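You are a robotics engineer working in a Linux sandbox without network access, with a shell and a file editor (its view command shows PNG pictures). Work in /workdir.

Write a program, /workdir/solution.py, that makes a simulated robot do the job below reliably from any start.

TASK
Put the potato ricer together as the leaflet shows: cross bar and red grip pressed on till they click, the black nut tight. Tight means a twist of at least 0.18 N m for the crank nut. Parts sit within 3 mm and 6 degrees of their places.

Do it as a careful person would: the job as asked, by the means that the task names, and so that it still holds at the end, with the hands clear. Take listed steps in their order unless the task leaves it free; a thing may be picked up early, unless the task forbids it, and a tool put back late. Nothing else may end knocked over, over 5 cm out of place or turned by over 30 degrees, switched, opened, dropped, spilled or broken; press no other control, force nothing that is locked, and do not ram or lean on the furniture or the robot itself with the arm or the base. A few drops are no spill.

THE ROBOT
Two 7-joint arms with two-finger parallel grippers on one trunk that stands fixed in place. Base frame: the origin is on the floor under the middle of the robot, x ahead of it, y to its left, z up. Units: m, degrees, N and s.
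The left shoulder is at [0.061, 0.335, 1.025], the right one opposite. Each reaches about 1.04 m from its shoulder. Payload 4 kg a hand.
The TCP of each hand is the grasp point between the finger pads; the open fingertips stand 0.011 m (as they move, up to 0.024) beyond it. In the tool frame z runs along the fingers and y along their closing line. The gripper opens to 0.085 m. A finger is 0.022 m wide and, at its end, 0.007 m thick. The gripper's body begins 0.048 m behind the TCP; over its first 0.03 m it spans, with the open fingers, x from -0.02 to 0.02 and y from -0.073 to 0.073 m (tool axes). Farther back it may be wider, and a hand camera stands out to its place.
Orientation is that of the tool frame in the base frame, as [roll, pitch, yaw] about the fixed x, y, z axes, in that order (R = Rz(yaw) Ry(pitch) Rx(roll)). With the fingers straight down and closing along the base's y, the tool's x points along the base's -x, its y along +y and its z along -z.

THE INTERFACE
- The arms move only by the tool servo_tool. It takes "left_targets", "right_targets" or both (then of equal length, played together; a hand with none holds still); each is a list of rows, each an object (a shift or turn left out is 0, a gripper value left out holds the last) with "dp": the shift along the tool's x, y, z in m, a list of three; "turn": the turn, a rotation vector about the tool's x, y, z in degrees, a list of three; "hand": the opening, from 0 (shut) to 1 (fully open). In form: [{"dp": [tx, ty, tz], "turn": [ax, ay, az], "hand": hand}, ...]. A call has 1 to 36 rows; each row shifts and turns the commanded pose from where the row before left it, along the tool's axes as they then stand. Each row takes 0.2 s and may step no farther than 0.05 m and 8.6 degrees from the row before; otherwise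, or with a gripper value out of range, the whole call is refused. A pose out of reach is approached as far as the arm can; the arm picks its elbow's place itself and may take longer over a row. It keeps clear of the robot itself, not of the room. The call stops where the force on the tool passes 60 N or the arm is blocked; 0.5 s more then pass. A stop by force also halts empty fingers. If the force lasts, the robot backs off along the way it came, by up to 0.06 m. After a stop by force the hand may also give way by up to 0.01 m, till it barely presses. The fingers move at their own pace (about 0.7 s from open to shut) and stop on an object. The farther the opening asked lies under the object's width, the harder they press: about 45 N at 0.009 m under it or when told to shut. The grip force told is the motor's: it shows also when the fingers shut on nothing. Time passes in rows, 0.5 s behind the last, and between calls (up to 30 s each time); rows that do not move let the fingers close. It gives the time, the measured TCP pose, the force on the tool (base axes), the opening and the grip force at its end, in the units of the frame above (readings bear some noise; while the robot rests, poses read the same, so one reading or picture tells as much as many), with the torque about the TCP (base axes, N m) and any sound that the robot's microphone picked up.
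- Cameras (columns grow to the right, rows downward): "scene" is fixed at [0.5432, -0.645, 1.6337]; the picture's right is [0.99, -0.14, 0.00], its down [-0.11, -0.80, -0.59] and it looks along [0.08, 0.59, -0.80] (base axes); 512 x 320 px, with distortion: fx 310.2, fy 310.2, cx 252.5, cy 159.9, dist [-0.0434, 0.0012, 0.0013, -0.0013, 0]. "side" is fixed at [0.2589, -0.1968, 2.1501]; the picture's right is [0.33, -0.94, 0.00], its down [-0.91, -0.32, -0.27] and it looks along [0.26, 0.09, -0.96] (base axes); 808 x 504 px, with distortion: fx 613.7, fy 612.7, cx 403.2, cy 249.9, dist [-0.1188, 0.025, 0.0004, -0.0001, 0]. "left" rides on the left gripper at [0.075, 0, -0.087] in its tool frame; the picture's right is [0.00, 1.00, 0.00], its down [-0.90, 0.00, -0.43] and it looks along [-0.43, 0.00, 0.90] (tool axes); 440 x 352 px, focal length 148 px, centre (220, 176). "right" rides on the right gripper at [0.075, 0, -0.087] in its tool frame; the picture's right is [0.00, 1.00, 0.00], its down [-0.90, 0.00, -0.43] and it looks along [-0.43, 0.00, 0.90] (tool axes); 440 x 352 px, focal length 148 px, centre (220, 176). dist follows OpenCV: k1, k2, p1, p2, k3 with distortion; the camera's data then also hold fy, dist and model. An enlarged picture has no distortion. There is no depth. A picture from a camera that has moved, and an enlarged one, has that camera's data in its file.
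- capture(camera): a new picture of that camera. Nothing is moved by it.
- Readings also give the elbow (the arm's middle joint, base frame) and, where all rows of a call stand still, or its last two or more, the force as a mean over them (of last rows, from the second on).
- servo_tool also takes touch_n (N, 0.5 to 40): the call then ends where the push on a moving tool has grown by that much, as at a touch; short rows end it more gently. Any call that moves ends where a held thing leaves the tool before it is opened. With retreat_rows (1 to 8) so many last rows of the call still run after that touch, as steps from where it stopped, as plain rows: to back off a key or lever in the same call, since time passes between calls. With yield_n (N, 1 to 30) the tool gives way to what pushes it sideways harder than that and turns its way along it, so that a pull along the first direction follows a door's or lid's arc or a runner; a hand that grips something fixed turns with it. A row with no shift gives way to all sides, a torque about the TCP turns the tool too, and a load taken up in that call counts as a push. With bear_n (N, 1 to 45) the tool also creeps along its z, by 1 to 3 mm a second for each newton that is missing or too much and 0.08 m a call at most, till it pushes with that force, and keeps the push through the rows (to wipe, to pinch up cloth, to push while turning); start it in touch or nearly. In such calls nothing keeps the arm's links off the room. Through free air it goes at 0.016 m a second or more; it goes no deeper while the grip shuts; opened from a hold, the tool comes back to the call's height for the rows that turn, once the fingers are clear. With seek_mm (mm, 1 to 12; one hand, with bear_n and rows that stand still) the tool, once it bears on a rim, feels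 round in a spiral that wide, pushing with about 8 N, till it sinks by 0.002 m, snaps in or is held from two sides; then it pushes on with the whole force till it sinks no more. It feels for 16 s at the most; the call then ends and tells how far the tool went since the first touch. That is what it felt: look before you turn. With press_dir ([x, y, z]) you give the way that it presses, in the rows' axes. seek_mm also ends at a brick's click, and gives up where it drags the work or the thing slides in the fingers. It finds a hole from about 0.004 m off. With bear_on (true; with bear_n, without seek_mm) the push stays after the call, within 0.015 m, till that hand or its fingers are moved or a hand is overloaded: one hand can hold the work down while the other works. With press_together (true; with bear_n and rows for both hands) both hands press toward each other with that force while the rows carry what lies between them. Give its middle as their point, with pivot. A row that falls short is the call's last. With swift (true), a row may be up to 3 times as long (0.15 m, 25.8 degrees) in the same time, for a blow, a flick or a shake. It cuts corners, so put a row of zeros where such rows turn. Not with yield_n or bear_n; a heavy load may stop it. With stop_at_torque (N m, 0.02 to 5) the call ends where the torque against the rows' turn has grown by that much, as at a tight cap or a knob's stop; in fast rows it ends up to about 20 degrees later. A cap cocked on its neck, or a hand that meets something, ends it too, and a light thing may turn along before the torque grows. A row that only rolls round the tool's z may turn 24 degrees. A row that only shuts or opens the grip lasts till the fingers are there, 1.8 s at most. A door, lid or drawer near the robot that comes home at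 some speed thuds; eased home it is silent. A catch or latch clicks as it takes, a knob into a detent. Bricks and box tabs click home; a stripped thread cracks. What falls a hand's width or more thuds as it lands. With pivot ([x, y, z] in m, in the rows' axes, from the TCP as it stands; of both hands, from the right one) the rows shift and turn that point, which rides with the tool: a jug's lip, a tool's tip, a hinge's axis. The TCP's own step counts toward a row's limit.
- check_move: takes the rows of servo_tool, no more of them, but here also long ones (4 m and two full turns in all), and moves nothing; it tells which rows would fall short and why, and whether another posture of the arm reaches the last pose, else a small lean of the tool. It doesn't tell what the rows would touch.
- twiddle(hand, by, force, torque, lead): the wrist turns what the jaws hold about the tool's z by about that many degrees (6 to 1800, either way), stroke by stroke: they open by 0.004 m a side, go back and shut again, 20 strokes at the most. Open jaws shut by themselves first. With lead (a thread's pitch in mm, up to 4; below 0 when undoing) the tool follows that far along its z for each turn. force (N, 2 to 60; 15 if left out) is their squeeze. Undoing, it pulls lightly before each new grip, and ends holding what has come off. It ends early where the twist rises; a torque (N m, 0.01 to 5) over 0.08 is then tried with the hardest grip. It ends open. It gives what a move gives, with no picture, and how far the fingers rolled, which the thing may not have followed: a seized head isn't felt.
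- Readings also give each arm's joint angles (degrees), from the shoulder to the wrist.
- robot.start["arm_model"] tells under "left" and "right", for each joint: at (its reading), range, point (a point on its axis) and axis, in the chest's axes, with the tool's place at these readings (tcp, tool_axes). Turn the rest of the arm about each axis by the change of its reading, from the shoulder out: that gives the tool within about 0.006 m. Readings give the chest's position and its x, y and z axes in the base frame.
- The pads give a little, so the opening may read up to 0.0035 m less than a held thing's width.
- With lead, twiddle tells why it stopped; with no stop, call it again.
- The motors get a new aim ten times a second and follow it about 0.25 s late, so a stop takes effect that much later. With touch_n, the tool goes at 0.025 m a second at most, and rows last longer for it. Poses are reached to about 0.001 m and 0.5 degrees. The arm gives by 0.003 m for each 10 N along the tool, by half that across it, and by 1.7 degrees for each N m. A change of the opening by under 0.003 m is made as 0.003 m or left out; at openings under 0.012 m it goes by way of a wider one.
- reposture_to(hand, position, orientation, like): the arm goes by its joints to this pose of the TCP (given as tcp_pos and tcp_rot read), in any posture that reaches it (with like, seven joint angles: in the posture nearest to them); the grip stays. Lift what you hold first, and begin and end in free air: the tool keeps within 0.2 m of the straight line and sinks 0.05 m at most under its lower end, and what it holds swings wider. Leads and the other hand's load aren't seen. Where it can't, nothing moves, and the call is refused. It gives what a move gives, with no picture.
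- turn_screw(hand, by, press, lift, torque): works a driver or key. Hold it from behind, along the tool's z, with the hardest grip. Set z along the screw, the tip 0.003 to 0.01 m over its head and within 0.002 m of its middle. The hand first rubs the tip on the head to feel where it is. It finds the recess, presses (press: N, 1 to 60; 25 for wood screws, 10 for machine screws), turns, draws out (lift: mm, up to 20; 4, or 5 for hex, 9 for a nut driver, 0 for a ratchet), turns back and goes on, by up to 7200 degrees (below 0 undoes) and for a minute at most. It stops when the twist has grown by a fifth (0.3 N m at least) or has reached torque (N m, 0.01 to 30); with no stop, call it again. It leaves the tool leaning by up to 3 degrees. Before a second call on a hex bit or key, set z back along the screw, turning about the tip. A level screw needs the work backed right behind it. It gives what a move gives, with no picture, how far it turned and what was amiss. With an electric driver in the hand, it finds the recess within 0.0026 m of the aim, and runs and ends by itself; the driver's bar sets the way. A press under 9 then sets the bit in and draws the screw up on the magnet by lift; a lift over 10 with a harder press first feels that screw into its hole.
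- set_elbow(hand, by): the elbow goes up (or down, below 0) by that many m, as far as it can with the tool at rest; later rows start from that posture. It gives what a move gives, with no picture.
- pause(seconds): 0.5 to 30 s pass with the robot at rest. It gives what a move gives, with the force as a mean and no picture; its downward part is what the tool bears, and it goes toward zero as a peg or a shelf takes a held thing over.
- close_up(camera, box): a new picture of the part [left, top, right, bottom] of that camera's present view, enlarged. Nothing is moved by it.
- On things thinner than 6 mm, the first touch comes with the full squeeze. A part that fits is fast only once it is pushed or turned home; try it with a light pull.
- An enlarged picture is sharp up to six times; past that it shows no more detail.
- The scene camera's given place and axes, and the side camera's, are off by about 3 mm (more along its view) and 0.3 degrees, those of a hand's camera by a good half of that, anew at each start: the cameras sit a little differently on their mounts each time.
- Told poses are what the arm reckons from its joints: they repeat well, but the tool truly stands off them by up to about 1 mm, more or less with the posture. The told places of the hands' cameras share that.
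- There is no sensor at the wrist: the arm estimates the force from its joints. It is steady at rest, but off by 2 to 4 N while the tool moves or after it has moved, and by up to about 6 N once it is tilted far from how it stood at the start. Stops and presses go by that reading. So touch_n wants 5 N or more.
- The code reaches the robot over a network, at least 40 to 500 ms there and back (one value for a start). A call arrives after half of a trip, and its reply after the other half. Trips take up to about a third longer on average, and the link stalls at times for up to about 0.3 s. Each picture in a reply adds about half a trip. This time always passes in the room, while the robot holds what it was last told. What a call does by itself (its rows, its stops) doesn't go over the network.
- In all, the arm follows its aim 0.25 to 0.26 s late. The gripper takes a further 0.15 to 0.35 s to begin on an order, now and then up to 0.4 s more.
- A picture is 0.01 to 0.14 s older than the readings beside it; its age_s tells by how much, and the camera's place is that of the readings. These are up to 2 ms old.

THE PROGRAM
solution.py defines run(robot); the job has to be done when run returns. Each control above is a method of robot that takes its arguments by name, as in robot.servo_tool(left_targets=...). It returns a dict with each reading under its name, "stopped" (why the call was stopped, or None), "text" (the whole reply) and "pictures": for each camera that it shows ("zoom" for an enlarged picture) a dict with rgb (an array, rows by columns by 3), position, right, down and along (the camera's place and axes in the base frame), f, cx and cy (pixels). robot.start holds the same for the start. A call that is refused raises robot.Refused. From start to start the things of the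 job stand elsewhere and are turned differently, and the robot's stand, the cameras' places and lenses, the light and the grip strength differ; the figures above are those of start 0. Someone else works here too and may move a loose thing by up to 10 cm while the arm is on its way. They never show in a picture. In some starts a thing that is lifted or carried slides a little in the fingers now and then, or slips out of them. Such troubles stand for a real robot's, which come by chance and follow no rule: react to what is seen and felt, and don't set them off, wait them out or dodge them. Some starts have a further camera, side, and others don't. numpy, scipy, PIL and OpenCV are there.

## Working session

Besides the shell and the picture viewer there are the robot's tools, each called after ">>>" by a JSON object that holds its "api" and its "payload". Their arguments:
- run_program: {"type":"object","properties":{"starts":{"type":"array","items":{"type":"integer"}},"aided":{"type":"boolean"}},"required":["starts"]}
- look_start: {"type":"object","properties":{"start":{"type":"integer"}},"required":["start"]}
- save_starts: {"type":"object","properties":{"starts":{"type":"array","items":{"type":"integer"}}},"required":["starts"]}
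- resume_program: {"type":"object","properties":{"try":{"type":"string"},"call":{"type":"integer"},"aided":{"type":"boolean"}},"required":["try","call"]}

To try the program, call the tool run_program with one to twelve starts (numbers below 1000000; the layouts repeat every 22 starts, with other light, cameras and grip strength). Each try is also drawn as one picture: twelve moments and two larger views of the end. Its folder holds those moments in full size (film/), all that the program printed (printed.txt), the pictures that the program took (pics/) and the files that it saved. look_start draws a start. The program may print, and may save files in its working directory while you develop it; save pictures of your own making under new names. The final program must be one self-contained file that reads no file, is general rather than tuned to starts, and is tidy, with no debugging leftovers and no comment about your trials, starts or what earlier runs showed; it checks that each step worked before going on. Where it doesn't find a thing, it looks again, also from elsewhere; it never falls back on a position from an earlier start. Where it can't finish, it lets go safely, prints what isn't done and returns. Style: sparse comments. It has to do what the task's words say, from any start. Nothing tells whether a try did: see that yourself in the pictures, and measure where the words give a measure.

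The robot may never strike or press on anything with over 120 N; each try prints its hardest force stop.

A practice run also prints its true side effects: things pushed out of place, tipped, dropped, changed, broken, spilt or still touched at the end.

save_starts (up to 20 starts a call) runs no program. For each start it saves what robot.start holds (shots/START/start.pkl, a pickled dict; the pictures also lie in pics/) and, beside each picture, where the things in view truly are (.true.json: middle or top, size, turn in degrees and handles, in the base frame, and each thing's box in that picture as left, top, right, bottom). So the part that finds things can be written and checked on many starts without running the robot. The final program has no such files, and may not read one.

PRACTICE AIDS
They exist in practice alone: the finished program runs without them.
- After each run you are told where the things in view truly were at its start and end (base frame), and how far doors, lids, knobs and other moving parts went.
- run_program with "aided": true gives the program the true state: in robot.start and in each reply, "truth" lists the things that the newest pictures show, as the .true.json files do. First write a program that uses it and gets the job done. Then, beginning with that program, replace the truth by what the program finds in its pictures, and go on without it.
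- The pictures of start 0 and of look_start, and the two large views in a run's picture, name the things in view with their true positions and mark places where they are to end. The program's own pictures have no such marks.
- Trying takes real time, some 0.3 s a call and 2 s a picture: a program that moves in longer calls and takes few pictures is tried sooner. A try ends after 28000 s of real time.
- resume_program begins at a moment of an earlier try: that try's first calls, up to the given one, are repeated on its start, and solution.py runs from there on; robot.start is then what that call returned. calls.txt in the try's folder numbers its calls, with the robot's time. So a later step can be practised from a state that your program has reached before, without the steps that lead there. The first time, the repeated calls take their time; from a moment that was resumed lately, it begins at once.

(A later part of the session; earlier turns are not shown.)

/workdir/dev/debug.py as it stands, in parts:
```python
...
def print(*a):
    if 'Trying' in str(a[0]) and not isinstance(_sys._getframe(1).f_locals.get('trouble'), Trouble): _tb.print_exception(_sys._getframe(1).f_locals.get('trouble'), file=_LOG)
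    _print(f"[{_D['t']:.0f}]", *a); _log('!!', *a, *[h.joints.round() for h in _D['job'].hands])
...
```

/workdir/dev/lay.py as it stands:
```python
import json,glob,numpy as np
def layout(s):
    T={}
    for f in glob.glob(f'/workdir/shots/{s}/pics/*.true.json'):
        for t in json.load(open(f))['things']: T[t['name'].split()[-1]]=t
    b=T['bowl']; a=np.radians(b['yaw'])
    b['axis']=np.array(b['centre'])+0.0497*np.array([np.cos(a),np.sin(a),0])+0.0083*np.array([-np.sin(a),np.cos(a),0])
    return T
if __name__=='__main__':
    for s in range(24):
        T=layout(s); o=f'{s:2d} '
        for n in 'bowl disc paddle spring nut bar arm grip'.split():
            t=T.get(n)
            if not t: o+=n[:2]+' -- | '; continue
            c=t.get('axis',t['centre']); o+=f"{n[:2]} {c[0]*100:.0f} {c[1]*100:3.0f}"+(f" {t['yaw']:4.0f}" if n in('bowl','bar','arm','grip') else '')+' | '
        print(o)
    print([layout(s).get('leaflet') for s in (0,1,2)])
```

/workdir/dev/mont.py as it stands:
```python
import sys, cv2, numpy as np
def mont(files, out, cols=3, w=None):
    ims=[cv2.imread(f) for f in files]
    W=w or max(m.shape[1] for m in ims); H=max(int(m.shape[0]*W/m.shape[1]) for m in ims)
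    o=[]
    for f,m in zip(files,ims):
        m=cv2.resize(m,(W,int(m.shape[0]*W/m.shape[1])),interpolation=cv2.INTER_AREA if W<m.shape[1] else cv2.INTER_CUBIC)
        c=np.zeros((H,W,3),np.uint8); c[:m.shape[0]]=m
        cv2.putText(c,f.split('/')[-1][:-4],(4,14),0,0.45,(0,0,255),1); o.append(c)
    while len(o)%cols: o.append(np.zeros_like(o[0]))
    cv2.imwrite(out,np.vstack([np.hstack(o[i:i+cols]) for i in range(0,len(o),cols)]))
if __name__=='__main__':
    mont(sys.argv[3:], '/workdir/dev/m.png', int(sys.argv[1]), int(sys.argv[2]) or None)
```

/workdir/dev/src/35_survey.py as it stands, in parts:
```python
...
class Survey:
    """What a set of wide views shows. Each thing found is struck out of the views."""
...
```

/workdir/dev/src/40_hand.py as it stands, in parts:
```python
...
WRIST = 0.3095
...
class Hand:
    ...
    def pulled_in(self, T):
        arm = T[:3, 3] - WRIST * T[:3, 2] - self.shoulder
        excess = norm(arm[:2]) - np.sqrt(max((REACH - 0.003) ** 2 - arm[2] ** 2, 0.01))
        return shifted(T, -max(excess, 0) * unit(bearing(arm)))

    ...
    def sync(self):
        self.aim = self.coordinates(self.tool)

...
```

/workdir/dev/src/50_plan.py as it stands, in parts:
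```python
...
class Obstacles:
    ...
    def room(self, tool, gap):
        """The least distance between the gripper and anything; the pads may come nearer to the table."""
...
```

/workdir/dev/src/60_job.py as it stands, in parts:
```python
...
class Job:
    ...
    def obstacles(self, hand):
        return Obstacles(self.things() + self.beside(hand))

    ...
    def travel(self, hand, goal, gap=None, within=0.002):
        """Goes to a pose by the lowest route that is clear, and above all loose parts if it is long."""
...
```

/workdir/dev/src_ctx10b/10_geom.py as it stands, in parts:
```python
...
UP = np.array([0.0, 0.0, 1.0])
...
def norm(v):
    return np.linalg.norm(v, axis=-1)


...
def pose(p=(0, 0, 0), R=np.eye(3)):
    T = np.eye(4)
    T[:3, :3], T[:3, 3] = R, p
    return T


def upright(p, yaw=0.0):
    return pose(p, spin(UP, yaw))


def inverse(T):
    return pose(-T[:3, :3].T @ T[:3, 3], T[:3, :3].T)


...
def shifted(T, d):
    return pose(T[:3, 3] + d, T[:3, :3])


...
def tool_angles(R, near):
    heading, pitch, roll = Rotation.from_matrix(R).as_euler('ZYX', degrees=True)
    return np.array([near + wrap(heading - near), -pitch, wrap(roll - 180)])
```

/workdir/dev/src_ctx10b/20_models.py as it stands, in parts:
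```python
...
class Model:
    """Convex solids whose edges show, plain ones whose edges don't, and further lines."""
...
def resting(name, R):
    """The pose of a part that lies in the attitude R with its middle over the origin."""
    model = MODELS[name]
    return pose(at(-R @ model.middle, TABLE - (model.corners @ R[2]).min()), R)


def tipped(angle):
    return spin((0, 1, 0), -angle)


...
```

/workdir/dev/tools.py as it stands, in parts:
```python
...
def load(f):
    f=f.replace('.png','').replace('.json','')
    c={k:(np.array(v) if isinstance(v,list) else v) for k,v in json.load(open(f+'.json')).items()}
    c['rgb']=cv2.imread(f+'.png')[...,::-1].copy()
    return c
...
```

```bash
cd /workdir; cat dev/build.sh; cat dev/debug.py; cat dev/x10.py; cat dev/kin.py | head -120
```

```text
#!/bin/bash
# build.sh [final | N] [STATE.pkl|-] [extra.py]  (N = stop after N steps, 0 = all)
cd /workdir
if [ "$1" = final ]; then cat dev/src/*.py > solution.py; else
  R=None; [ -n "$2" ] && [ "$2" != - ] && R="'$(realpath $2)'"
  (cat dev/src/*.py dev/debug.py; [ -n "$3" ] && cat $3; echo "STOP_AFTER = ${1:-0}"; echo "RESUME = $R") > solution.py; fi
python -c "import ast;ast.parse(open('solution.py').read())" && wc -l solution.py


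# ======== debug wrapper (not in the final program)
import time as _time, pickle as _pickle, sys as _sys, traceback as _tb
np.set_printoptions(precision=4, suppress=True, linewidth=200)
_D = dict(t=0, truth={}, n=0, calls=0, fits=[], depth=0)
_LOG = open('log.txt', 'w', buffering=1)
def _log(*a): _LOG.write(' '.join(str(x) for x in (f"[{_D['t']:.0f}|{_D['calls']}]", *a)).replace('np.float64', '') + '\n')
_print = print
def print(*a):
    if 'Trying' in str(a[0]) and not isinstance(_sys._getframe(1).f_locals.get('trouble'), Trouble): _tb.print_exception(_sys._getframe(1).f_locals.get('trouble'), file=_LOG)
    _print(f"[{_D['t']:.0f}]", *a); _log('!!', *a, *[h.joints.round() for h in _D['job'].hands])
def _tp(n):
    t = _D['truth'].get({'crank': 'arm'}.get(n, n))
    if not t: return None
    c = np.array(t['centre']); y = t['yaw']
    if n == 'bowl': c = c + 0.0497 * unit(y) + 0.009 * unit(y + 90)
    return c, y, t['tilt'], t['foot_top_z']
def _err(n, T):
    t = _tp(n)
    if not t: return ''
    m = T[:3, 3] if n == 'bowl' else apply(T, MODELS[n].middle)
    return f"err {((m - t[0]) * 1000).round(1)[:2 if n == 'bowl' else 3]} yaw {wrap(yaw_of(T) - t[1]):.1f} tilt {lean_of(T):.1f}/{t[2]} z {t[3]}"
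_read = Rig.read
def _r(self, reply):
    _read(self, reply); _D['t'] = reply.get('time_s', _D['t'])
    for t in reply.get('truth') or []: _D['truth'][t['name'].split()[-1]] = t
    for h in self.hands:
        if h.name + '_ft_torque' in reply: h.torque = reply[h.name + '_ft_torque']
    extra = [l for l in reply['text'].splitlines() if l.startswith(('heard', 'the left tool went', 'the right tool went'))]
    extra += [l[:150] for l in reply['text'].splitlines() if 'out of reach' in l]
    if reply['stopped'] and 'as much as was asked' not in reply['stopped']: extra.append(reply['stopped'][:110])
    if extra: _log('   *', ' | '.join(extra))
Rig.read = _r
_finit = Fit.__init__
def _f(self, views, model, T, *a, **k):
    _finit(self, views, model, T, *a, **k); _D['fits'].append(self)
Fit.__init__ = _f
def _shot(tag, fit):
    ims = []
    for v in fit.views:
        im = np.ascontiguousarray(v.rgb[..., ::-1]).copy()
        P = apply(fit.T, fit.model.outline(fit.T, v.eye, 5 / v.f)[0]); P = P[v.shows(P, fit.others)]
        for u in v.project(P): cv2.circle(im, (int(round(u[0])), int(round(u[1]))), 0, (0, 255, 0), -1)
        cv2.putText(im, f"{_D['t']:.0f} {tag} {fit.score:.2f}", (3, 340), 0, 0.5, (0, 0, 255), 1); ims.append(im)
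    _D['n'] += 1
    cv2.imwrite(f"dbg_{_D['n']:03d}_{tag}.jpg", np.hstack(ims[:2]))
    _pickle.dump(dict(views=[dict(rgb=v.rgb, position=v.eye, right=v.axes[0], down=v.axes[1], along=v.axes[2], f=v.f, cx=v.centre[0] + .5, cy=v.centre[1] + .5) for v in fit.views[:2]],
                      T=fit.T, start=fit.start, score=fit.score, truth=dict(_D['truth']), hands=[(h.tool, h.gap, h.held) for h in _D['job'].hands], places=dict(_D['job'].places), fitted=list(_D['job'].fitted)), open(f"dbg_{_D['n']:03d}_{tag}.pkl", 'wb'))
def _wrap(cls, name, after=None, before=None):
    if not hasattr(cls, name): return
    f = getattr(cls, name)
    def g(self, *a, **k):
        n0 = len(_D['fits']); _D['depth'] += 1
        if before: before(self, *a, **k)
        try:
            r = f(self, *a, **k)
            if after: after(self, r, _D['fits'][n0:], *a, **k)
            return r
        except Trouble:
            if len(_D['fits']) > n0 and name in ('inspect', 'sight', 'over_nut', 'track_bowl', 'verify'): _shot('FAIL' + name, _D['fits'][-1]); _log('fail', name, [round(x.score, 2) for x in _D['fits'][n0:]][-6:])
            raise
        finally:
            _D['depth'] -= 1
            if not _D['depth']: _D['fits'].clear()
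    setattr(cls, name, g)
def _ang(T): return tool_angles(T[:3, :3], 0).round()
def _a_insp(s, r, F, hand, name, *a):
    f = F[-1]; _shot('insp_' + name, f); _log('  inspect', name, round(f.score, 2), f'seen {f.seen:.2f}', _err(name, r))
def _a_bowl(s, r, F, hand):
    _log(f'  bowl moved {r[0] * 1000:.1f} score {F[0].score:.2f}', _err('bowl', s.places['bowl']))
    if F[0].score < .35: _shot('bowl', F[0])
def _a_sight(s, r, F, hand, name, *a):
    u = s.target(name)[1]; _shot('sight_' + name, F[-1]); _log('  sight', u, f'{F[-1].score:.2f} seen {F[-1].seen:.2f} d', ((F[-1].T - F[-1].start)[:2, 3] * 1000).round(1), _err(u, s.places[u]))
def _a_held(s, r, F, hand, G):
    n = hand.held[0]; _shot('held_' + n, F[-1]); D = r[0] @ inverse(hand.held[1]); m = apply(hand.held[1], MODELS[n].middle)
    _log('  held', n, f'{F[-1].score:.2f} gain {r[1]:.2f} gap {hand.gap} d', ((apply(D, m) - m) * 1000).round(1), f'rot {np.degrees(np.arcsin(D[0, 2])):.1f} | nominal', _err(n, hand.tool @ hand.held[1]))
def _a_plan(s, r, F, T, *a):
    m = r[0]; _log('plan', s.name, m.hand.name, f'cost {m.cost:.1f}', 'FINAL' if r[1] else 'stage', m.grasp.tool[:3, 3].round(3), _ang(m.grasp.tool), '->', m.goal[:3, 3].round(3), _ang(m.goal @ inverse(T) @ m.grasp.tool), 'slide', m.slide[:2].round(2))
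def _a_feel(s, r, F, shift, force=7):
    if s.held or r: _log(f'   feel {r} f', s.force.round(1), f'h {((s.tool @ s.held[1])[2, 3] - PARTS[s.held[0]].seat) * 1000:.1f}' if s.held else s.tool[:3, 3])
def _a_bear(s, r, F, force, *a, **k):
    _log(f'   bear {force} {k} f', s.force.round(1), f'h {((s.tool @ s.held[1])[2, 3] - PARTS[s.held[0]].seat) * 1000:.1f}' if s.held else s.tool[:3, 3])
def _a_move(s, r, F, *poses, gap=None, within=0.002):
    if within < 0.0008: _log('   aligned', ((s.tool - poses[-1])[:3, 3] * 1000).round(2), f'{s.miss(poses[-1])[1]:.2f}deg')
def _a_interp(s, r, F, views):
    if _D['t'] > 20: _log('truth', {n: (t['centre'], t['yaw'], t['tilt']) for n, t in _D['truth'].items() if n not in s.fitted and n not in ('leaflet', 'bowl')})
    _log('survey', len(views), {n: (s.places[n][:2, 3].round(3).tolist(), round(yaw_of(s.places[n])), round(lean_of(s.places[n]))) for n in r if n not in s.fitted})
def _rel():
    n, c = _tp('nut'), _tp('crank')
    return f"nut-crank {wrap(n[1] - c[1]):.0f} crank {c[1]:.0f} nz {n[3][0]}" if n and c else ''
def _b_grasp(s, hand): _D['free'] = s.rig.other(hand).force
def _a_swing(s, r, F, hand, heading, tilt, pace=8.0, press=0):
    if press: _D["pf"] = hand.force
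    if hand.gap < .033 and 'free' in _D and s.wound >= RUN_DOWN and 'grip' not in s.fitted:
        o = s.rig.other(hand); d = o.force - _D['free']; tw = d @ unit(bearing(o.tool[:3, 3] - s.places['nut'][:3, 3]) - 80) * .072
        _log(f'   swing w{s.wound:.0f} {hand.aim[3]:.0f} t{tilt} twist {tw:.2f}', d.round(1), 'tq', round(hand.torque[2], 2), 'f', hand.force.round(1), _yaws())
def _a_stroke(s, r, F, hand, stop, *a): _D['twist'] = r[-1]; _log(f'  stroke wound {s.wound:.0f}', np.round(r, 2), 'post after', (stop.force - _D['free']).round(1), _D.pop('pf', ''), _yaws())
_wrap(Job, 'grasp_nut', None, _b_grasp); _wrap(Job, 'stroke', _a_stroke)
def _a_crank(s, r, F, view):
    r = r[0]; k = next(i for i, f in enumerate(F) if f.T is r); _shot('crank', F[k - 1]); _log('  crank', f'{F[k - 1].score:.2f} {F[k].score:.2f} ends', sorted([round(f.score, 2) for f in F[::2]])[::-1][:4], _err('crank', r))
_wrap(Job, 'crank_from', _a_crank)
def _a_nut(s, r, F, hand):
    F = [f for f in F if f.model is MODELS['nut']]
    _shot('nut', F[-1]); _log('  nut', hand.name, f'{F[-1].score:.2f}', _err('nut', s.places['nut']), 'crank', round(yaw_of(s.places['crank']), 1), _err('crank', s.places['crank']))
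def _a_ident(s, r, F, hand, name):
    F = [f for f in F if len(f.others)]
    _log('  ident', hand.name, name, sorted([round(f.score, 2) for f in F])[::-1][:4], (f'{r.score:.2f} seen {r.seen:.2f} ' + _err(name, r.T)) if r else 'NO')
    if not r or r.views[0].eye[2] > 1.1: _shot(('ident_' if r else 'NOident_') + name, r or F[0])
_wrap(Job, 'identify', _a_ident)
_wrap(Job, 'inspect', _a_insp); _wrap(Job, 'track_bowl', _a_bowl); _wrap(Job, 'sight', _a_sight); _wrap(Job, 'held_pose', _a_held)
_wrap(Planner, 'plan', _a_plan); _wrap(Hand, 'feel', _a_feel); _wrap(Hand, 'bear', _a_bear); _wrap(Hand, 'seek', lambda s, r, F: _a_bear(s, r, F, 'seek')); _wrap(Hand, 'move', _a_move)
_wrap(Job, 'interpret', _a_interp); _wrap(Job, 'swing', _a_swing); _wrap(Job, 'over_nut', _a_nut)
_wrap(Job, 'settle_over_nut', lambda s, r, F, hand, things: _log('settle', hand.name, r, _yaws(), 'post', round(bearing(things[0][1][:3, 3] - s.places['nut'][:3, 3])))); _wrap(Job, 'wind_back', lambda s, r, F, *a: s.wound < RUN_DOWN and _log('  back', round(s.wound), _yaws()))
_wrap(Hand, 'restore_posture', lambda s, r, F: np.abs(_D['j'] - s.joints).max() > 1 and _log('  * repostured', s.name, _D['j'].round(), s.joints.round(), s.miss(s.home)), lambda s: _D.update(j=s.joints))
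_wrap(Hand, 'calibrate', lambda s, r, F: _log('calib', s.name, round(F[0].score, 2), (s.mount * 1000).round(1)))
_wrap(Hand, 'can', lambda s, r, F, *a: r or _log('   cannot', s.name, a[0][-1][:3, 3], _ang(a[0][-1])))
class _Proxy:
    def __init__(s, robot, start): s.r, s.start, s.Refused = robot, start, robot.Refused
    def __getattr__(s, n):
        def call(**k):
            _D['calls'] += 1; return getattr(s.r, n)(**k)
        return call
def _snap(job, name, action):
    _D['step'] = _D.get('step', -1) + 1
    keep = ('mount', 'lens_axes', 'aim', 'shoulder', 'tool', 'gap', 'joints', 'force')
    st = dict(merged=True, step=_D['step'], calls=_D['calls'], start=job.rig.robot.start, clicks=job.rig.clicks, hands=[{k: getattr(h, k) for k in keep} for h in job.hands],
              job={k: v for k, v in vars(job).items() if k in ('places', 'fitted', 'wound', 'clicks_before', 'doubted')},
              leaflet=job.leaflet and (job.leaflet[0].corners, job.leaflet[1]), table=job.table_room and job.table_room.__self__.table)
    _pickle.dump(st, open(f"state_{_D['step']}_{_D['calls']}.pkl", 'wb')); _log('STEP', _D['step'], name)
_wrap(Job, 'attempt', None, _snap)
def _yaws():
    p, c, n, b = (_tp(k) for k in ('paddle', 'crank', 'nut', 'bowl'))
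    return f"c-p {wrap(c[1] - p[1], 180):.0f} n-p {wrap(n[1] - p[1]):.0f} c-b {wrap(c[1] - b[1]):.0f} n {n[0][:2]} {n[3][0]} tilt {c[2]}" if p and c and n else ''
def run(robot):
    st = RESUME and _pickle.load(open(RESUME, 'rb'))
    fresh = st and 'step' not in st
    if st and not fresh and 'merged' not in st: st['step'] -= (st['step'] >= 4) + (st['step'] >= 10)
    job = _D['job'] = Job(_Proxy(robot, st if fresh else st['start'] if st else robot.start))
    if fresh:
        st = None; job.rig.read(robot.pause(seconds=0.5))
        for h in job.hands: h.sync()
    if st:
        for h, v in zip(job.hands, st['hands']): vars(h).update(v)
        vars(job).update(st['job']); job.rig.clicks = st['clicks']; _D.update(calls=st['calls'], step=st['step'] - 1)
        job.leaflet = st['leaflet'] and (Model(plain=[st['leaflet'][0] * 1000]), st['leaflet'][1])
        sv = Survey.__new__(Survey); sv.table = st['table']; job.table_room = sv.inside
        job.begin = lambda: None
    job.steps = lambda f=job.steps: f()[st['step'] if st else 0:STOP_AFTER or None]
    if 'experiment' in globals(): experiment(job)
    try: job.run()
    except Exception: _tb.print_exc(file=_sys.stdout); _tb.print_exc(file=_LOG)
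    print(_yaws(), 'clicks', job.rig.clicks, 'twist', round(_D.get('twist', 0), 2), 'cpu', round(_time.process_time()))
def experiment(job):
    job.rig.read(job.rig.robot.pause(seconds=0.5))
    for h in job.hands: h.sync()
    job.rig.fallen.add('crank')
"""kinematics-only run of the whole job: python kin.py [-v] [-m seed] layouts..."""
import lib; from lib import *
import copy,builtins
args=sys.argv[1:]; V='-v' in args; args=[a for a in args if a!='-v']
seed=None; LIE=[]; OVER='-o' in args; args=[a for a in args if a!='-o']
if '-m' in args: i=args.index('-m'); seed=int(args[i+1]); del args[i:i+2]
if '-l' in args: i=args.index('-l'); LIE=args[i+1].split(','); del args[i:i+2]
W={}
class FR:
    class Refused(Exception): pass
    def __init__(s,st): s.start=st
Hand.restore_posture=lambda s:None
class FFit:
    def __init__(s,views,model,T,*a,**k): s.T,s.score,s.seen=T,.6,1
lib.Fit=FFit
def servo(rig,a):
    job=W['job']
    if 'touch_n' in a and W.get('press'): return 'touch'
    for h in rig.hands:
        for r in a.get(h.name+'_targets',[]):
            W['t']+=.2*max(1,norm(np.array(r.get('dp',[0,0,0])))/.005 if 'touch_n' in a else 1)
            T=h.tool@pose(r.get('dp',(0,0,0)),Rotation.from_rotvec(r.get('turn',(0,0,0)),degrees=True).as_matrix())
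            assert norm(np.array(r.get('dp',[0,0,0])))<=(.15 if a.get('swift') else .05) and norm(np.array(r.get('turn',[0,0,0])))<=(25.8 if a.get('swift') else 8.6),r
            if 'touch_n' in a:
                stop=W.get('floor')
                if h.held and W['floor'] is not None and (T@h.held[1])[2,3]<W['floor']-1e-4 and T[2,3]<h.tool[2,3]-1e-4:
                    h.tool=shifted(T,(T-h.tool)[:3,3]/(T-h.tool)[2,3]*(W['floor']-(T@h.held[1])[2,3])); return 'touch'
            h.tool=T; L=norm(T[:3,3]-WRIST*T[:3,2]-h.shoulder); W['L']=max(W['L'],L)
            if 'hand' in r: h.gap=r['hand']*.085 or W.get('width',0); W['t']+=1
            if W['free']:
                rm=job.room(h,W['free'][h.name],T); W['room']=min(W['room'],(rm,W['step']))
                if V and rm<.003: builtins.print('tight',W['step'],h.name,bool(h.held),round(rm,4),T[:3,3],tool_angles(T[:3,:3],0).round())
    W['t']+=.8
    if 'bear_n' in a and a['bear_n']>20: rig.clicks+=1
Rig.servo=servo
Hand.can=lambda s,p:all(norm(T[:3,3]-WRIST*T[:3,2]-s.shoulder)<.733 for T in p)
Hand.calibrate=lambda s:True
class FV:
    def shows(s,p,o=()): return np.ones(len(p),bool)
Hand.picture=lambda s,b:FV()
def interpret(s,views):
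    for n,T in W['P'].items():
        if n not in s.places: s.places[n]=T
    s.leaflet,s.table_room=W['leaf'],lambda p:np.minimum(p[:,0]-.46,.62-np.abs(p[:,1])); return list(s.places)
Job.interpret=interpret
Job.inspect=lambda s,h,n,f:s.places[n]
Job.confirm=lambda s,n:True
Job.crank_from=lambda s,v:(s.places['crank'],.6)
Job.held_pose=lambda s,h,G:(G,0,True)
def wrapm(cls,name,pre,post=None):
    f=getattr(cls,name)
    def g(s,*a,**k):
        pre(s,*a,**k)
        try: r=f(s,*a,**k)
        finally:
            if post: post(s)
        return r
    setattr(cls,name,g)
def _take(s,n,m):
    W['width']=m.grasp.width; W['floor']=None; a=tool_angles(m.grasp.tool[:3,:3],0)
    W['o']+=f" {m.hand.name[0]}{a[1]:.0f}{'R' if abs(a[2])>3 else ''}:{m.cost:.0f}"+('s' if norm(m.slide) else '')
    if V: print(n,m.grasp.tool[:3,3],a.round(),m.goal[:3,3],tool_angles((m.goal@inverse(s.places[n])@m.grasp.tool)[:3,:3],0).round())
wrapm(Job,'take',_take,lambda s:W.update(width=0))
wrapm(Job,'hand_over',lambda s,h,g:W.update(width=.022,floor=None,o=W['o']+f' HO{g[1,3]:.2f}'),lambda s:W.update(width=0))
wrapm(Job,'insert',lambda s,h,g:W.update(floor=g[2,3]))
def _pr(s):
    h=min(s.hands,key=lambda h:norm((h.tool-s.places['bowl'])[:2,3])); a=tool_angles(h.tool[:3,:3],0)
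    W.update(press=0,o=W['o']+f" P{h.name[0]}{a[0]:.0f}/{a[1]:.0f}:{float(h.strain(h.tool)):.1f}")
wrapm(Job,'press_home',lambda s,n:W.update(press=1),_pr)
wrapm(Job,'set_down',lambda s,h,g:W.update(floor=g[2,3]))
wrapm(Job,'grasp_nut',lambda s,h:W.update(width=.029),lambda s:W.update(width=0))
wrapm(Job,'travel',lambda s,h,*a,**k:W.update(free={h.name:s.obstacles(h)}),lambda s:W.update(free=None))
def _att(s,name,action): W['step']=name or getattr(action,'__name__','press'); W['o']+=f" |{W['step'][:2]}" if name else ''
wrapm(Job,'attempt',_att)
def _stroke(s,hand,stop,tilt,low,high,t,tw):
    if not s.__dict__.get('said'): W['o']+=f" [{hand.name[0]}{tilt} {high-low:.0f}]"; s.said=1
    s.swing(hand,high,tilt,23); s.swing(hand,low,tilt,16); s.wound+=999; return [.4]
Job.stroke=_stroke
lib.print=lambda *a:W.update(o=W['o']+('' if 'together' in a[0] else ' !!'+a[0][-45:]))
def setup(s):
    L=tname(layout(s%22)); P={n:tpose(n,t) for n,t in L.items()}
    P['grip']=upright(at(L['grip']['centre'],0),L['grip']['yaw'])@resting('grip',tipped(83))
    leaf=(Model(plain=[[(x, y, z) for x, z in ((-3, 0), (178, 272), (250, 0)) for y in (-200,200)]]),upright((max(.89,*[apply(T,MODELS[n].corners)[:,0].max()+.03 for n,T in P.items() if abs(T[1,3])<.22]),0,TABLE),0))
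    rng=np.random.default_rng([seed or 0,s])
    for n in PARTS:
        if seed is None and n not in LIE: continue
        O=Obstacles([(MODELS[m],T) for m,T in P.items() if m!=n]+[leaf])
        for _ in range(40):
            c=apply(P[n],MODELS[n].middle); d=unit(rng.uniform(0,360))*rng.uniform(0,.1 if seed else .03)
            T=shifted(turned(P[n],c,UP,rng.uniform(-20,20)),d)
            if n in LIE: T=upright(at(c+d,0),rng.uniform(0,360))@resting(n,(AFTER_A_FALL.get(n) or RESTS[n][1:])[-1 if OVER else rng.integers(2) if n=='crank' else 0][0])
            if O.part_room(n,T)>.015 and apply(T,MODELS[n].corners)[:,0].min()>.47 and norm((c+d-P['bowl'][:3,3])[:2])>.1 and min(norm((c+d)[:2]-[.06,y]) for y in(.335,-.335))<.84: P[n]=T; break
    return P,leaf
if __name__=='__main__':
  for s in [int(a) for a in args] or range(22):
    P,leaf=setup(s); t0=time.time()
    job=Job(FR(pickle.load(open(f'/workdir/shots/{s%22}/start.pkl','rb'))))
    W.update(job=job,P=P,leaf=leaf,o=f'{s:2d}',t=0,L=0,room=(1,''),free=None,floor=None,width=0)
    job.run()
    builtins.print(W['o'][:330],f"|| room {W['room'][0]*1000:.0f} {W['room'][1]} L{W['L']:.3f} t{W['t']:.0f} cpu{time.time()-t0:.0f}",flush=True)
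```

```bash
cd /workdir; ls runs/071_start114/pics | tail -30; cat dev/lib.py; ls runs/066_start246/*.pkl | grep state; grep -n -A25 "STEP 8" runs/066_start246/log.txt | cut -c1-250; cat dev/src/10_geom.py
```

```text
431_zoom.json
431_zoom.png
432_zoom.json
432_zoom.png
436_zoom.json
436_zoom.png
437_zoom.json
437_zoom.png
444_zoom.json
444_zoom.png
446_zoom.json
446_zoom.png
447_zoom.json
447_zoom.png
448_zoom.json
448_zoom.png
450_zoom.json
450_zoom.png
451_zoom.json
451_zoom.png
452_zoom.json
452_zoom.png
453_zoom.json
453_zoom.png
454_zoom.json
454_zoom.png
455_zoom.json
455_zoom.png
456_zoom.json
456_zoom.png
import glob,sys,pickle,json,time
for f in sorted(glob.glob('/workdir/dev/src/*.py')): exec(compile(open(f).read(),f,'exec'))
np.set_printoptions(precision=4, suppress=True, linewidth=170)
sys.path.insert(0,'/workdir/dev')
from tools import load,row,col,show
from lay import layout
def draw(v,model,T,im=None,c=(0,255,0),s=1,others=()):
    if im is None: im=cv2.resize(v.rgb[...,::-1],None,fx=s,fy=s,interpolation=cv2.INTER_CUBIC)
    P,_=model.outline(T,v.eye,4/v.f/s); P=apply(T,P); P=P[v.shows(P,others)]
    for u in (v.project(P)+.5)*s-.5: cv2.circle(im,(int(round(u[0])),int(round(u[1]))),0 if s<2 else 1,c,-1)
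    return im
def label(im,t,y=12): cv2.putText(im,t,(3,y),0,0.42,(0,0,255),1); return im
def grid(ims,n): return col([row(ims[i:i+n]) for i in range(0,len(ims),n)])
def tname(t):
    if isinstance(t,list): t={x['name'].split()[-1]:x for x in t}
    t=dict(t)
    if 'arm' in t: t['crank']=t.pop('arm')
    return t
def tpose(n,t):
    c=np.array(t['centre']); y=t['yaw']; z=t['foot_top_z'][0]
    if n=='bowl': return upright(at(c+0.0497*unit(y)+0.0083*unit(y+90),TABLE),y)
    if n=='crank': return upright(at(c-0.0345*unit(y),z),y)
    if n=='grip' and t['tilt']>45:
        R=spin(UP,y)@spin([0,1,0],-t['tilt']); return pose(c-R[:,2]*0.0195,R)
    return upright(at(c,z),y)
runs/066_start246/state_0_6.pkl
runs/066_start246/state_1_34.pkl
runs/066_start246/state_2_66.pkl
runs/066_start246/state_3_99.pkl
runs/066_start246/state_4_144.pkl
runs/066_start246/state_5_178.pkl
runs/066_start246/state_6_209.pkl
runs/066_start246/state_7_329.pkl
runs/066_start246/state_8_345.pkl
runs/066_start246/state_9_445.pkl
143:[506|345] STEP 8 grip
144-[510|350] truth {'arm': ([0.633, -0.003, 0.873], 180.0, 0), 'grip': ([0.83, -0.005, 0.753], -102.0, 85)}
145-[510|350] survey 4 {'bowl': ([0.667, -0.002], -91, 0), 'grip': ([0.826, -0.021], -100, 83)}
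146-[510|351]   ident left grip [(0.48), (0.48), (0.41), (0.41)] 0.48 seen 1.00 err [-2.5  3.3  1. ] yaw -0.4 tilt 83.0/85 z [0.738, 0.769]
147-[510|351] plan grip left cost 27.8 stage [0.826 0.021 0.77 ] [-94.  55.  15.] -> [0.639 0.32  0.752] [ 8. 55. 15.] slide [0. 0.]
148-[524|355]   ident left grip [(0.4), (0.4), (0.38), (0.38)] 0.40 seen 1.00 err [-1.   0.8  1. ] yaw -0.8 tilt 83.0/85 z [0.738, 0.769]
149-[524|356]   inspect grip 0.39 seen 1.00 err [-1.   0.8  1. ] yaw -0.7 tilt 83.0/85 z [0.738, 0.769]
150-[536|362] !! Trying again: the fingers missed the red grip. [-13.  85. -55.  38.  -2.  54.  97.] [-27.   5. -26. 100.   2.  54.   1.]
151-[540|367] truth {'arm': ([0.633, -0.003, 0.873], 180.0, 0), 'grip': ([0.833, -0.021, 0.753], -43.0, 85)}
152-[540|367] survey 4 {'bowl': ([0.667, -0.002], -91, 0), 'grip': ([0.842, -0.002], 60, 83)}
153-[540|368]   ident right grip [(0.53), (0.53), (0.29), (0.28)] 0.53 seen 1.00 err [-0.7 -0.   1. ] yaw -73.4 tilt 83.0/85 z [0.734, 0.772]
154-[540|368] plan grip right cost 20.3 stage [ 0.831 -0.027  0.765] [72. 55.  0.] -> [ 0.606 -0.326  0.752] [-37.  55.   0.] slide [0. 0.]
155-[549|371]   ident right grip [(0.44), (0.44), (0.25), (0.22)] 0.44 seen 1.00 err [-1.2  0.5  1. ] yaw -73.8 tilt 83.0/85 z [0.734, 0.772]
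156-[549|372]   inspect grip 0.4 seen 1.00 err [-1.2  0.3  1. ] yaw -73.8 tilt 83.0/85 z [0.734, 0.772]
157-[561|379]   held grip 0.47 gain 0.05 gap 0.0276 d [-1.2 -0.4  1. ] rot -3.6 | nominal err [-0.5  0.4  1. ] yaw -74.8 tilt 83.0/85 z [0.734, 0.772]
158-[568|382]   held grip 0.48 gain -0.00 gap 0.0276 d [-1.3 -0.3  1. ] rot -3.8 | nominal err [-0.8  0.5  0.9] yaw -76.8 tilt 83.1/85 z [0.754, 0.791]
159-[572|385]    feel True f [ 1.9 -0.1  3.4] h -113.5
160-[574|387] plan grip right cost 7.0 stage [ 0.625 -0.345  0.769] [-45. -20.   0.] -> [ 0.6  -0.32  0.74] [-30.  63.   0.] slide [0. 0.]
161-[577|390]   ident right grip [(0.4), (0.4), (0.29), (0.28)] 0.40 seen 1.00 err [0.3 0.6 1. ] yaw -73.6 tilt 83.0/85 z [0.734, 0.772]
162-[577|391]   inspect grip 0.34 seen 1.00 err [0.4 0.6 1. ] yaw -73.7 tilt 83.0/85 z [0.734, 0.772]
163-[586|397]   held grip 0.45 gain 0.21 gap 0.0273 d [ 0.3 -0.5 -0. ] rot -3.1 | nominal err [-0.7  0.5  1. ] yaw -73.7 tilt 83.0/85 z [0.734, 0.772]
164-[592|400]   held grip 0.57 gain -0.00 gap 0.0273 d [ 0.2 -0.6  0. ] rot -3.0 | nominal err [-0.6  1.  -0.6] yaw -15.2 tilt 0.5/2 z [0.759, 0.8]
165-[595|402]    feel True f [1.8 0.5 3.7] h -124.7
166-[597|404] plan grip right cost 0.0 FINAL [ 0.6  -0.32  0.78] [ 0. -0.  0.] -> [ 0.596 -0.003  0.865] [30. -0.  0.] slide [0. 0.]
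167-[601|407]   ident right grip [(0.57), (0.56), (0.21), (0.19)] 0.56 seen 1.00 err [-1.1  0.2  0.3] yaw -15.0 tilt 0.0/0 z [0.74, 0.779]
168-[601|408]   inspect grip 0.53 seen 1.00 err [-1.1  0.2  0.3] yaw -15.0 tilt 0.0/0 z [0.74, 0.779]
"""Puts the potato ricer together with two arms, guided by the hand cameras and by touch."""
import contextlib
import functools
import itertools
from collections import namedtuple

import cv2
import numpy as np
from scipy.spatial import ConvexHull, cKDTree
from scipy.spatial.transform import Rotation

TABLE = 0.74
UP = np.array([0.0, 0.0, 1.0])


# ---------------------------------------------------------------- geometry

def unit(angle):
    return np.array([np.cos(np.radians(angle)), np.sin(np.radians(angle)), 0.0])


def wrap(angle, period=360):
    return (angle + period / 2) % period - period / 2


def bearing(v):
    return np.degrees(np.arctan2(v[1], v[0]))


def norm(v):
    return np.linalg.norm(v, axis=-1)


def at(p, z):
    return np.array([p[0], p[1], z])


def spin(axis, angle):
    return Rotation.from_rotvec(np.asarray(axis, float) * angle, degrees=True).as_matrix()


def pose(p=(0, 0, 0), R=np.eye(3)):
    T = np.eye(4)
    T[:3, :3], T[:3, 3] = R, p
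    return T


def upright(p, yaw=0.0):
    return pose(p, spin(UP, yaw))


def inverse(T):
    return pose(-T[:3, :3].T @ T[:3, 3], T[:3, :3].T)


def apply(T, P):
    return np.asarray(P, float) @ T[:3, :3].T + T[:3, 3]


def shifted(T, d):
    return pose(T[:3, 3] + d, T[:3, :3])


def turned(T, centre, axis, angle):
    R = spin(axis, angle)
    return pose(centre + R @ (T[:3, 3] - centre), R @ T[:3, :3])


def at_axis(T, other):
    """The pose T moved onto the plumb line through another one."""
    return pose(at(other[:3, 3], T[2, 3]), T[:3, :3])


def yaw_of(T):
    return bearing(T[:3, 0])


def lean_of(T):
    return np.degrees(np.arccos(np.clip(T[2, 2], -1, 1)))


def lies(T):
    return bool(lean_of(T) > 20)


def upside_down(T):
    return bool(lean_of(T) > 150)


def apart(A, B):
    """The distance and the angle between two poses."""
    return norm(A[:3, 3] - B[:3, 3]), np.degrees(Rotation.from_matrix(A[:3, :3] @ B[:3, :3].T).magnitude())


def tool_axes(heading, tilt=0.0, roll=0.0):
    """Fingers down with the camera toward heading; a positive tilt swings the fingers that way."""
    return Rotation.from_euler('ZYX', [heading, -tilt, 180 + roll], degrees=True).as_matrix()


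def tool_angles(R, near):
    heading, pitch, roll = Rotation.from_matrix(R).as_euler('ZYX', degrees=True)
    return np.array([near + wrap(heading - near), -pitch, wrap(roll - 180)])
```

>>> {"api": "save_starts", "payload": {"starts": [114]}}

```text
shots/114: start.pkl, pics/000_scene.true.json, pics/000_right.true.json, pics/000_left.true.json, pics/000_side.true.json
```

```bash
cd /workdir/dev; R=../runs/071_start114/pics; ls $R | grep png | tail -22; python mont.py 4 320 $R/432_zoom.png $R/436_zoom.png $R/437_zoom.png $R/444_zoom.png $R/446_zoom.png $R/447_zoom.png $R/450_zoom.png $R/456_zoom.png; cat $R/446_zoom.json; cat $R/444_zoom.json; cat $R/456_zoom.json
```

```text
412_zoom.png
413_zoom.png
424_zoom.png
425_zoom.png
428_zoom.png
429_zoom.png
430_zoom.png
431_zoom.png
432_zoom.png
436_zoom.png
437_zoom.png
444_zoom.png
446_zoom.png
447_zoom.png
448_zoom.png
450_zoom.png
451_zoom.png
452_zoom.png
453_zoom.png
454_zoom.png
455_zoom.png
456_zoom.png
{"position": [0.8048, 0.0539, 0.9011], "right": [-0.9781, -0.1574, -0.1362], "down": [-0.0526, 0.8199, -0.5701], "along": [0.2014, -0.5504, -0.8102], "f": 788.2, "cx": 210.2, "cy": 66.5, "age_s": 0.029}{"position": [0.8049, 0.0536, 0.8762], "right": [-0.9781, -0.1576, -0.1354], "down": [-0.0532, 0.82, -0.5699], "along": [0.2009, -0.5502, -0.8105], "f": 786.8, "cx": 207.5, "cy": 65.9, "age_s": 0.021}{"position": [0.8047, 0.0539, 0.9007], "right": [-0.9781, -0.1574, -0.1356], "down": [-0.0529, 0.8199, -0.5701], "along": [0.201, -0.5504, -0.8103], "f": 788.2, "cx": 210.2, "cy": 66.5, "age_s": 0.026}
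```

View /workdir/dev/m.png

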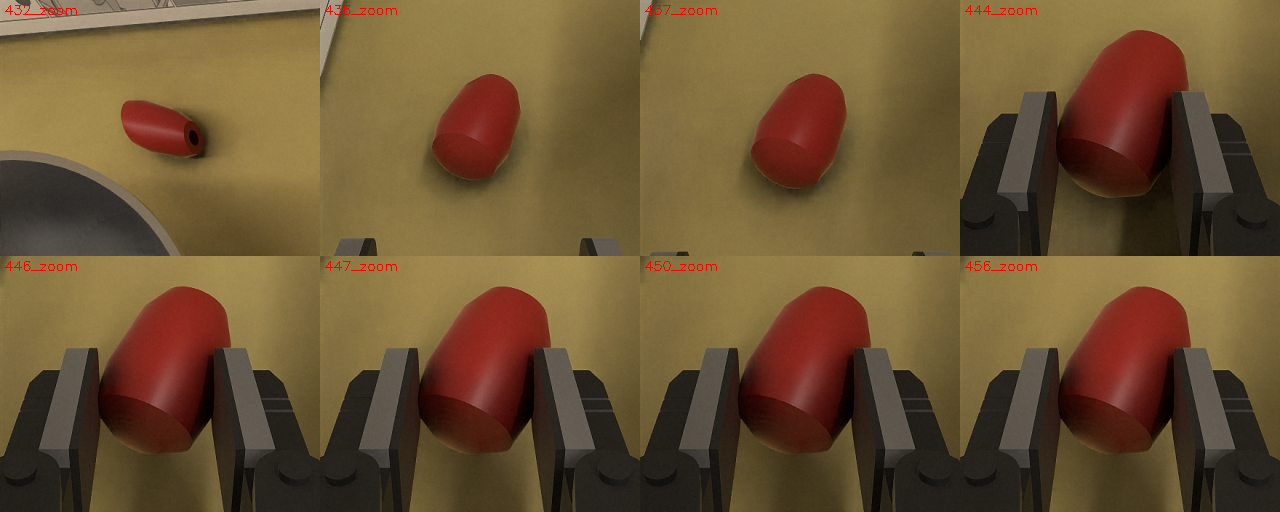

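```bash
cd /workdir/dev; cat > e19.py <<'E'
import lib; from lib import *
st=pickle.load(open('/workdir/runs/066_start246/state_8_345.pkl','rb'))
class FR:
    class Refused(Exception): pass
    def __init__(s,st): s.start=st
def mk():
    job=Job(FR(pickle.load(open('/workdir/shots/114/start.pkl','rb'))))
    vars(job).update({k:(dict(v) if isinstance(v,dict) else v) for k,v in st['job'].items()})
    job.leaflet=(Model(plain=[st['leaflet'][0]*1000]),st['leaflet'][1])
    sv=Survey.__new__(Survey); sv.table=st['table']; job.table_room=sv.inside
    for h in job.hands: h.tool=h.home; h.sync(); h.gap=.045
    return job
def cam(job,h,n):
    j=json.load(open(f'/workdir/runs/071_start114/pics/{n}_zoom.json'))
    A=np.array([j['right'],j['down'],j['along']]); R=A.T@h.lens_axes
    u,s,v=np.linalg.svd(R); R=u@v
    return pose(np.array(j['position'])-R@h.mount,R)
if __name__=='__main__':
    job=mk(); h=job.hands[0]
    print(st['leaflet'][0], st['leaflet'][1])
    T0,T1=cam(job,h,444),cam(job,h,446)
    print(T0[:3,3],tool_angles(T0[:3,:3],0),T1[:3,3])
    G=upright((0.833,-0.007,0),-102)@resting('grip',tipped(83))
    print(job.places.get('grip'),G)
    job.places['grip']=G
    h.tool=T1; h.sync(); h.gap=.031; h.held=('grip',inverse(T0)@G)
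    O=job.obstacles(h)
    for z in np.arange(0,.25,.01):
        T=shifted(T1,z*UP); print(round(z,2),round(job.room(h,O,T),4),round(O.room(T,h.gap),4),round(norm(T[:3,3]-WRIST*T[:3,2]-h.shoulder),4),round(job.room(h,O,h.pulled_in(T)),4))
E
python e19.py
```

```text
[[-0.003  -0.3382  0.    ]
 [-0.003   0.1018  0.    ]
 [ 0.178  -0.3382  0.272 ]
 [ 0.178   0.1018  0.272 ]
 [ 0.25   -0.3382  0.    ]
 [ 0.25    0.1018  0.    ]] [[ 0.9976 -0.0698  0.      0.9011]
 [ 0.0698  0.9976  0.      0.063 ]
 [ 0.      0.      1.      0.74  ]
 [ 0.      0.      0.      1.    ]]
[0.8244 0.0171 0.7673] [-94.4324  59.6379  15.6416] [0.8244 0.0174 0.7922]
[[ 0.0609 -0.866  -0.4963  0.8391]
 [ 0.1055  0.5    -0.8596  0.0118]
 [ 0.9925  0.      0.1219  0.7516]
 [ 0.      0.      0.      1.    ]] [[-0.0253  0.9781  0.2064  0.829 ]
 [-0.1192 -0.2079  0.9709 -0.0257]
 [ 0.9925  0.      0.1219  0.7516]
 [ 0.      0.      0.      1.    ]]
0.0 0.0052 0.0052 0.707 0.0052
0.01 0.002 0.002 0.7059 0.002
0.02 0.0004 0.0004 0.705 0.0004
0.03 0.0037 0.0037 0.7042 0.0037
0.04 0.0073 0.0073 0.7035 0.0073
0.05 0.0109 0.0109 0.703 0.0109
0.06 0.0152 0.0152 0.7026 0.0152
0.07 0.0209 0.0209 0.7024 0.0209
0.08 0.025 0.025 0.7023 0.025
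0.09 0.025 0.025 0.7023 0.025
0.1 0.025 0.025 0.7025 0.025
0.11 0.025 0.025 0.7028 0.025
0.12 0.025 0.025 0.7033 0.025
0.13 0.025 0.025 0.7039 0.025
0.14 0.025 0.025 0.7047 0.025
0.15 0.025 0.025 0.7056 0.025
0.16 0.025 0.025 0.7066 0.025
0.17 0.025 0.025 0.7078 0.025
0.18 0.025 0.025 0.7091 0.025
0.19 0.025 0.025 0.7105 0.025
0.2 0.025 0.025 0.7121 0.025
0.21 0.025 0.025 0.7139 0.025
0.22 0.025 0.025 0.7157 0.025
0.23 0.025 0.025 0.7177 0.025
0.24 0.025 0.025 0.7199 0.025
```

```bash
cd /workdir/dev; cp -r src src_ctx11a
(time python kin.py > kin_before.txt) 2>&1 | grep real; cat kin_before.txt
```

```text
real	2m5.109s
 0 |di r10:1 |pa r10:0 |sp r10:0 |ba l10:8s r10:1 Pr-20/10:0.4 |cr l20:2 |nu r10:0 [r0 200] |gr l40:17 l-20:7 l10:0 Pl-30/10:0.1 |bo || room 14 disc L0.730 t481 cpu8
 1 |di l10:0 |pa r10:1 |sp r20:0 |ba l-0:1 Pl-5/-0:0.1 |cr l10:0 |nu r20:0 [l0 210] |gr l40:8 l20:0 Pl-30/10:0.6 |bo || room 14 disc L0.710 t434 cpu4
 2 |di r-0:0 |pa r10:0 |sp r10:0 |ba l40:6 Pl-5/10:1.0 |cr l20:3 |nu r-0:0 [r7 260] |gr l-0:14 l-20:7 l10:0 Pl-45/10:0.0 |bo || room 14 grip L0.723 t450 cpu6
 3 |di r10:1 |pa r10:0 |sp r10:0 |ba l20:2 Pl-4/10:0.1 |cr l10:1 |nu r10:0 [l0 200] |gr l20:14 l40:7 l10:0 Pl-30/10:0.2 |bo || room 14 disc L0.732 t452 cpu6
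 4 |di r10:1 |pa r10:0 |sp r10:0 |ba r20:1 Pr-0/10:0.2 |cr l10:0 |nu r10:0 [r0 180] |gr r65:26 r-20:7 r-0:0 Pr30/-0:0.1 |bo || room 3 grip L0.731 t470 cpu11
 5 |di r-0:0 |pa r10:0 |sp r10:0 |ba l20:1 Pl3/10:1.3 |cr l20:1 |nu r40:4 [r7 240] |gr l-30:8 r-0:0 Pr30/-0:0.0 |bo || room 15 disc L0.720 t436 cpu4
 6 |di r10:0 |pa r10:0 |sp r20:0 |ba l-0:8s l10:1 Pl5/10:0.1 |cr l10:0 |nu l10:0 [r7 200] |gr l30:16 r-20:7 l-0:0 Pl-30/-0:0.0 |bo || room 6 grip L0.725 t493 cpu8
 7 |di r-0:0 |pa r10:0 |sp r10:0 |ba l-0:1 Pl-1/-0:0.1 |cr l10:1 |nu r30:1 [l0 210] |gr l-0:12 l-20:7 l-0:0 Pl-30/-0:0.0 |bo || room 12 nut L0.692 t455 cpu6
 8 |di r10:0 |pa r10:0 |sp r20:0 |ba l30:1 Pr81/10:2.1 |cr l30:2 |nu r20:0 [r7 140] |gr l30:14 l-20:7 r10:0 Pr30/10:0.0 |bo || room 13 crank L0.736 t525 cpu6
 9 |di l10:1 |pa r20:0 |sp l10:0 |ba l10:1 Pl2/-0:0.2 |cr l10:0 |nu r20:0 [l0 210] |gr l40:7 l-0:0 Pl-30/-0:0.0 |bo || room 14 paddle L0.699 t435 cpu4
10 |di l10:1 |pa r20:1 |sp r20:0 |ba l10:1 Pl-0/10:0.0 |cr l10:0 |nu r20:0 [l0 210] |gr l30:16 r-20:7 l-0:0 Pl-30/-0:0.0 |bo || room 14 disc L0.714 t468 cpu6
11 |di r20:1 |pa r20:1 |sp r20:0 |ba l20:1 Pl-90/20:1.8 |cr l20:1 |nu r20:0 [l21 140] |gr l10:13 l-20:8 r20:0 Pr30/10:1.5 |bo || room 14 disc L0.724 t513 cpu5
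12 |di r10:1 |pa r10:0 |sp r20:1 |ba l10:2 Pl0/10:0.1 |cr l10:1 |nu r10:0 [r0 210] |gr l10:12 l-20:7 l-0:0 Pl-30/-0:0.0 |bo || room 14 disc L0.724 t447 cpu5
13 |di l20:1 |pa r20:1 |sp l10:0 |ba l10:2 Pl6/10:0.0 |cr l10:1 |nu l10:0 [l0 200] |gr l20:13 l-20:7 l-0:0 Pl-30/-0:0.0 |bo || room 14 disc L0.722 t459 cpu6
14 |di l10:1 |pa r20:1 |sp r20:0 |ba l10:2 Pl2/10:0.0 |cr l20:0 |nu r20:0 [l0 200] |gr l40:8 l20:0 Pl-30/20:0.0 |bo || room 14 paddle L0.713 t438 cpu4
15 |di r10:0 |pa r10:0 |sp r10:0 |ba l40:2 Pl-90/10:1.0 |cr l10:0 |nu r10:0 [r0 210] |gr l-20:8 l10:0 Pl-30/10:0.0 |bo || room 14 disc L0.716 t428 cpu4
16 |di r-0:0 |pa r10:0 |sp r-0:0 |ba l10:9s l20:1 Pl-5/10:0.1 |cr l10:1 |nu l45:9 l10:0 [r0 210] |gr l-20:9 l10:0 Pl-45/-0:0.0 |bo || room 13 nut L0.709 t484 cpu8
17 |di r20:1 |pa r20:1 |sp r20:0 |ba l20:3s Pl-7/10:0.0 |cr l10:1 |nu l10:0 [l0 200] |gr l-20:7 l20:0 Pl-30/20:0.0 |bo || room 11 bar L0.711 t432 cpu4
18 |di l10:1 |pa r20:1 |sp r20:0 |ba l10:7 Pl-20/10:0.1 |cr l10:1 |nu r20:0 [l7 160] |gr l-20:8 l20:0 Pl-30/20:0.1 |bo || room 14 disc L0.728 t493 cpu4
19 |di l10:1 |pa r20:1 |sp r20:0 |ba l30:3 Pl-2/10:0.4 |cr l10:0 |nu r20:0 [l14 160] |gr l40:8 r20:0 Pr30/20:0.0 |bo || room 14 disc L0.728 t495 cpu4
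20 |di r10:0 |pa r10:0 |sp r10:0 |ba l20:8 l20:1 Pl6/10:0.3 |cr l10:0 |nu r10:0 [r0 210] |gr l10:12 l-20:7 l-0:0 Pl-30/-0:0.2 |bo || room 14 disc L0.725 t465 cpu7
21 |di r-0:0 |pa r10:0 |sp r-0:0 |ba l30:4 Pr-7/-0:0.0 |cr r10:1 |nu r10:0 [r0 210] |gr l40:8 r-0:0 Pr30/-0:0.0 |bo || room 11 crank L0.698 t441 cpu4
```

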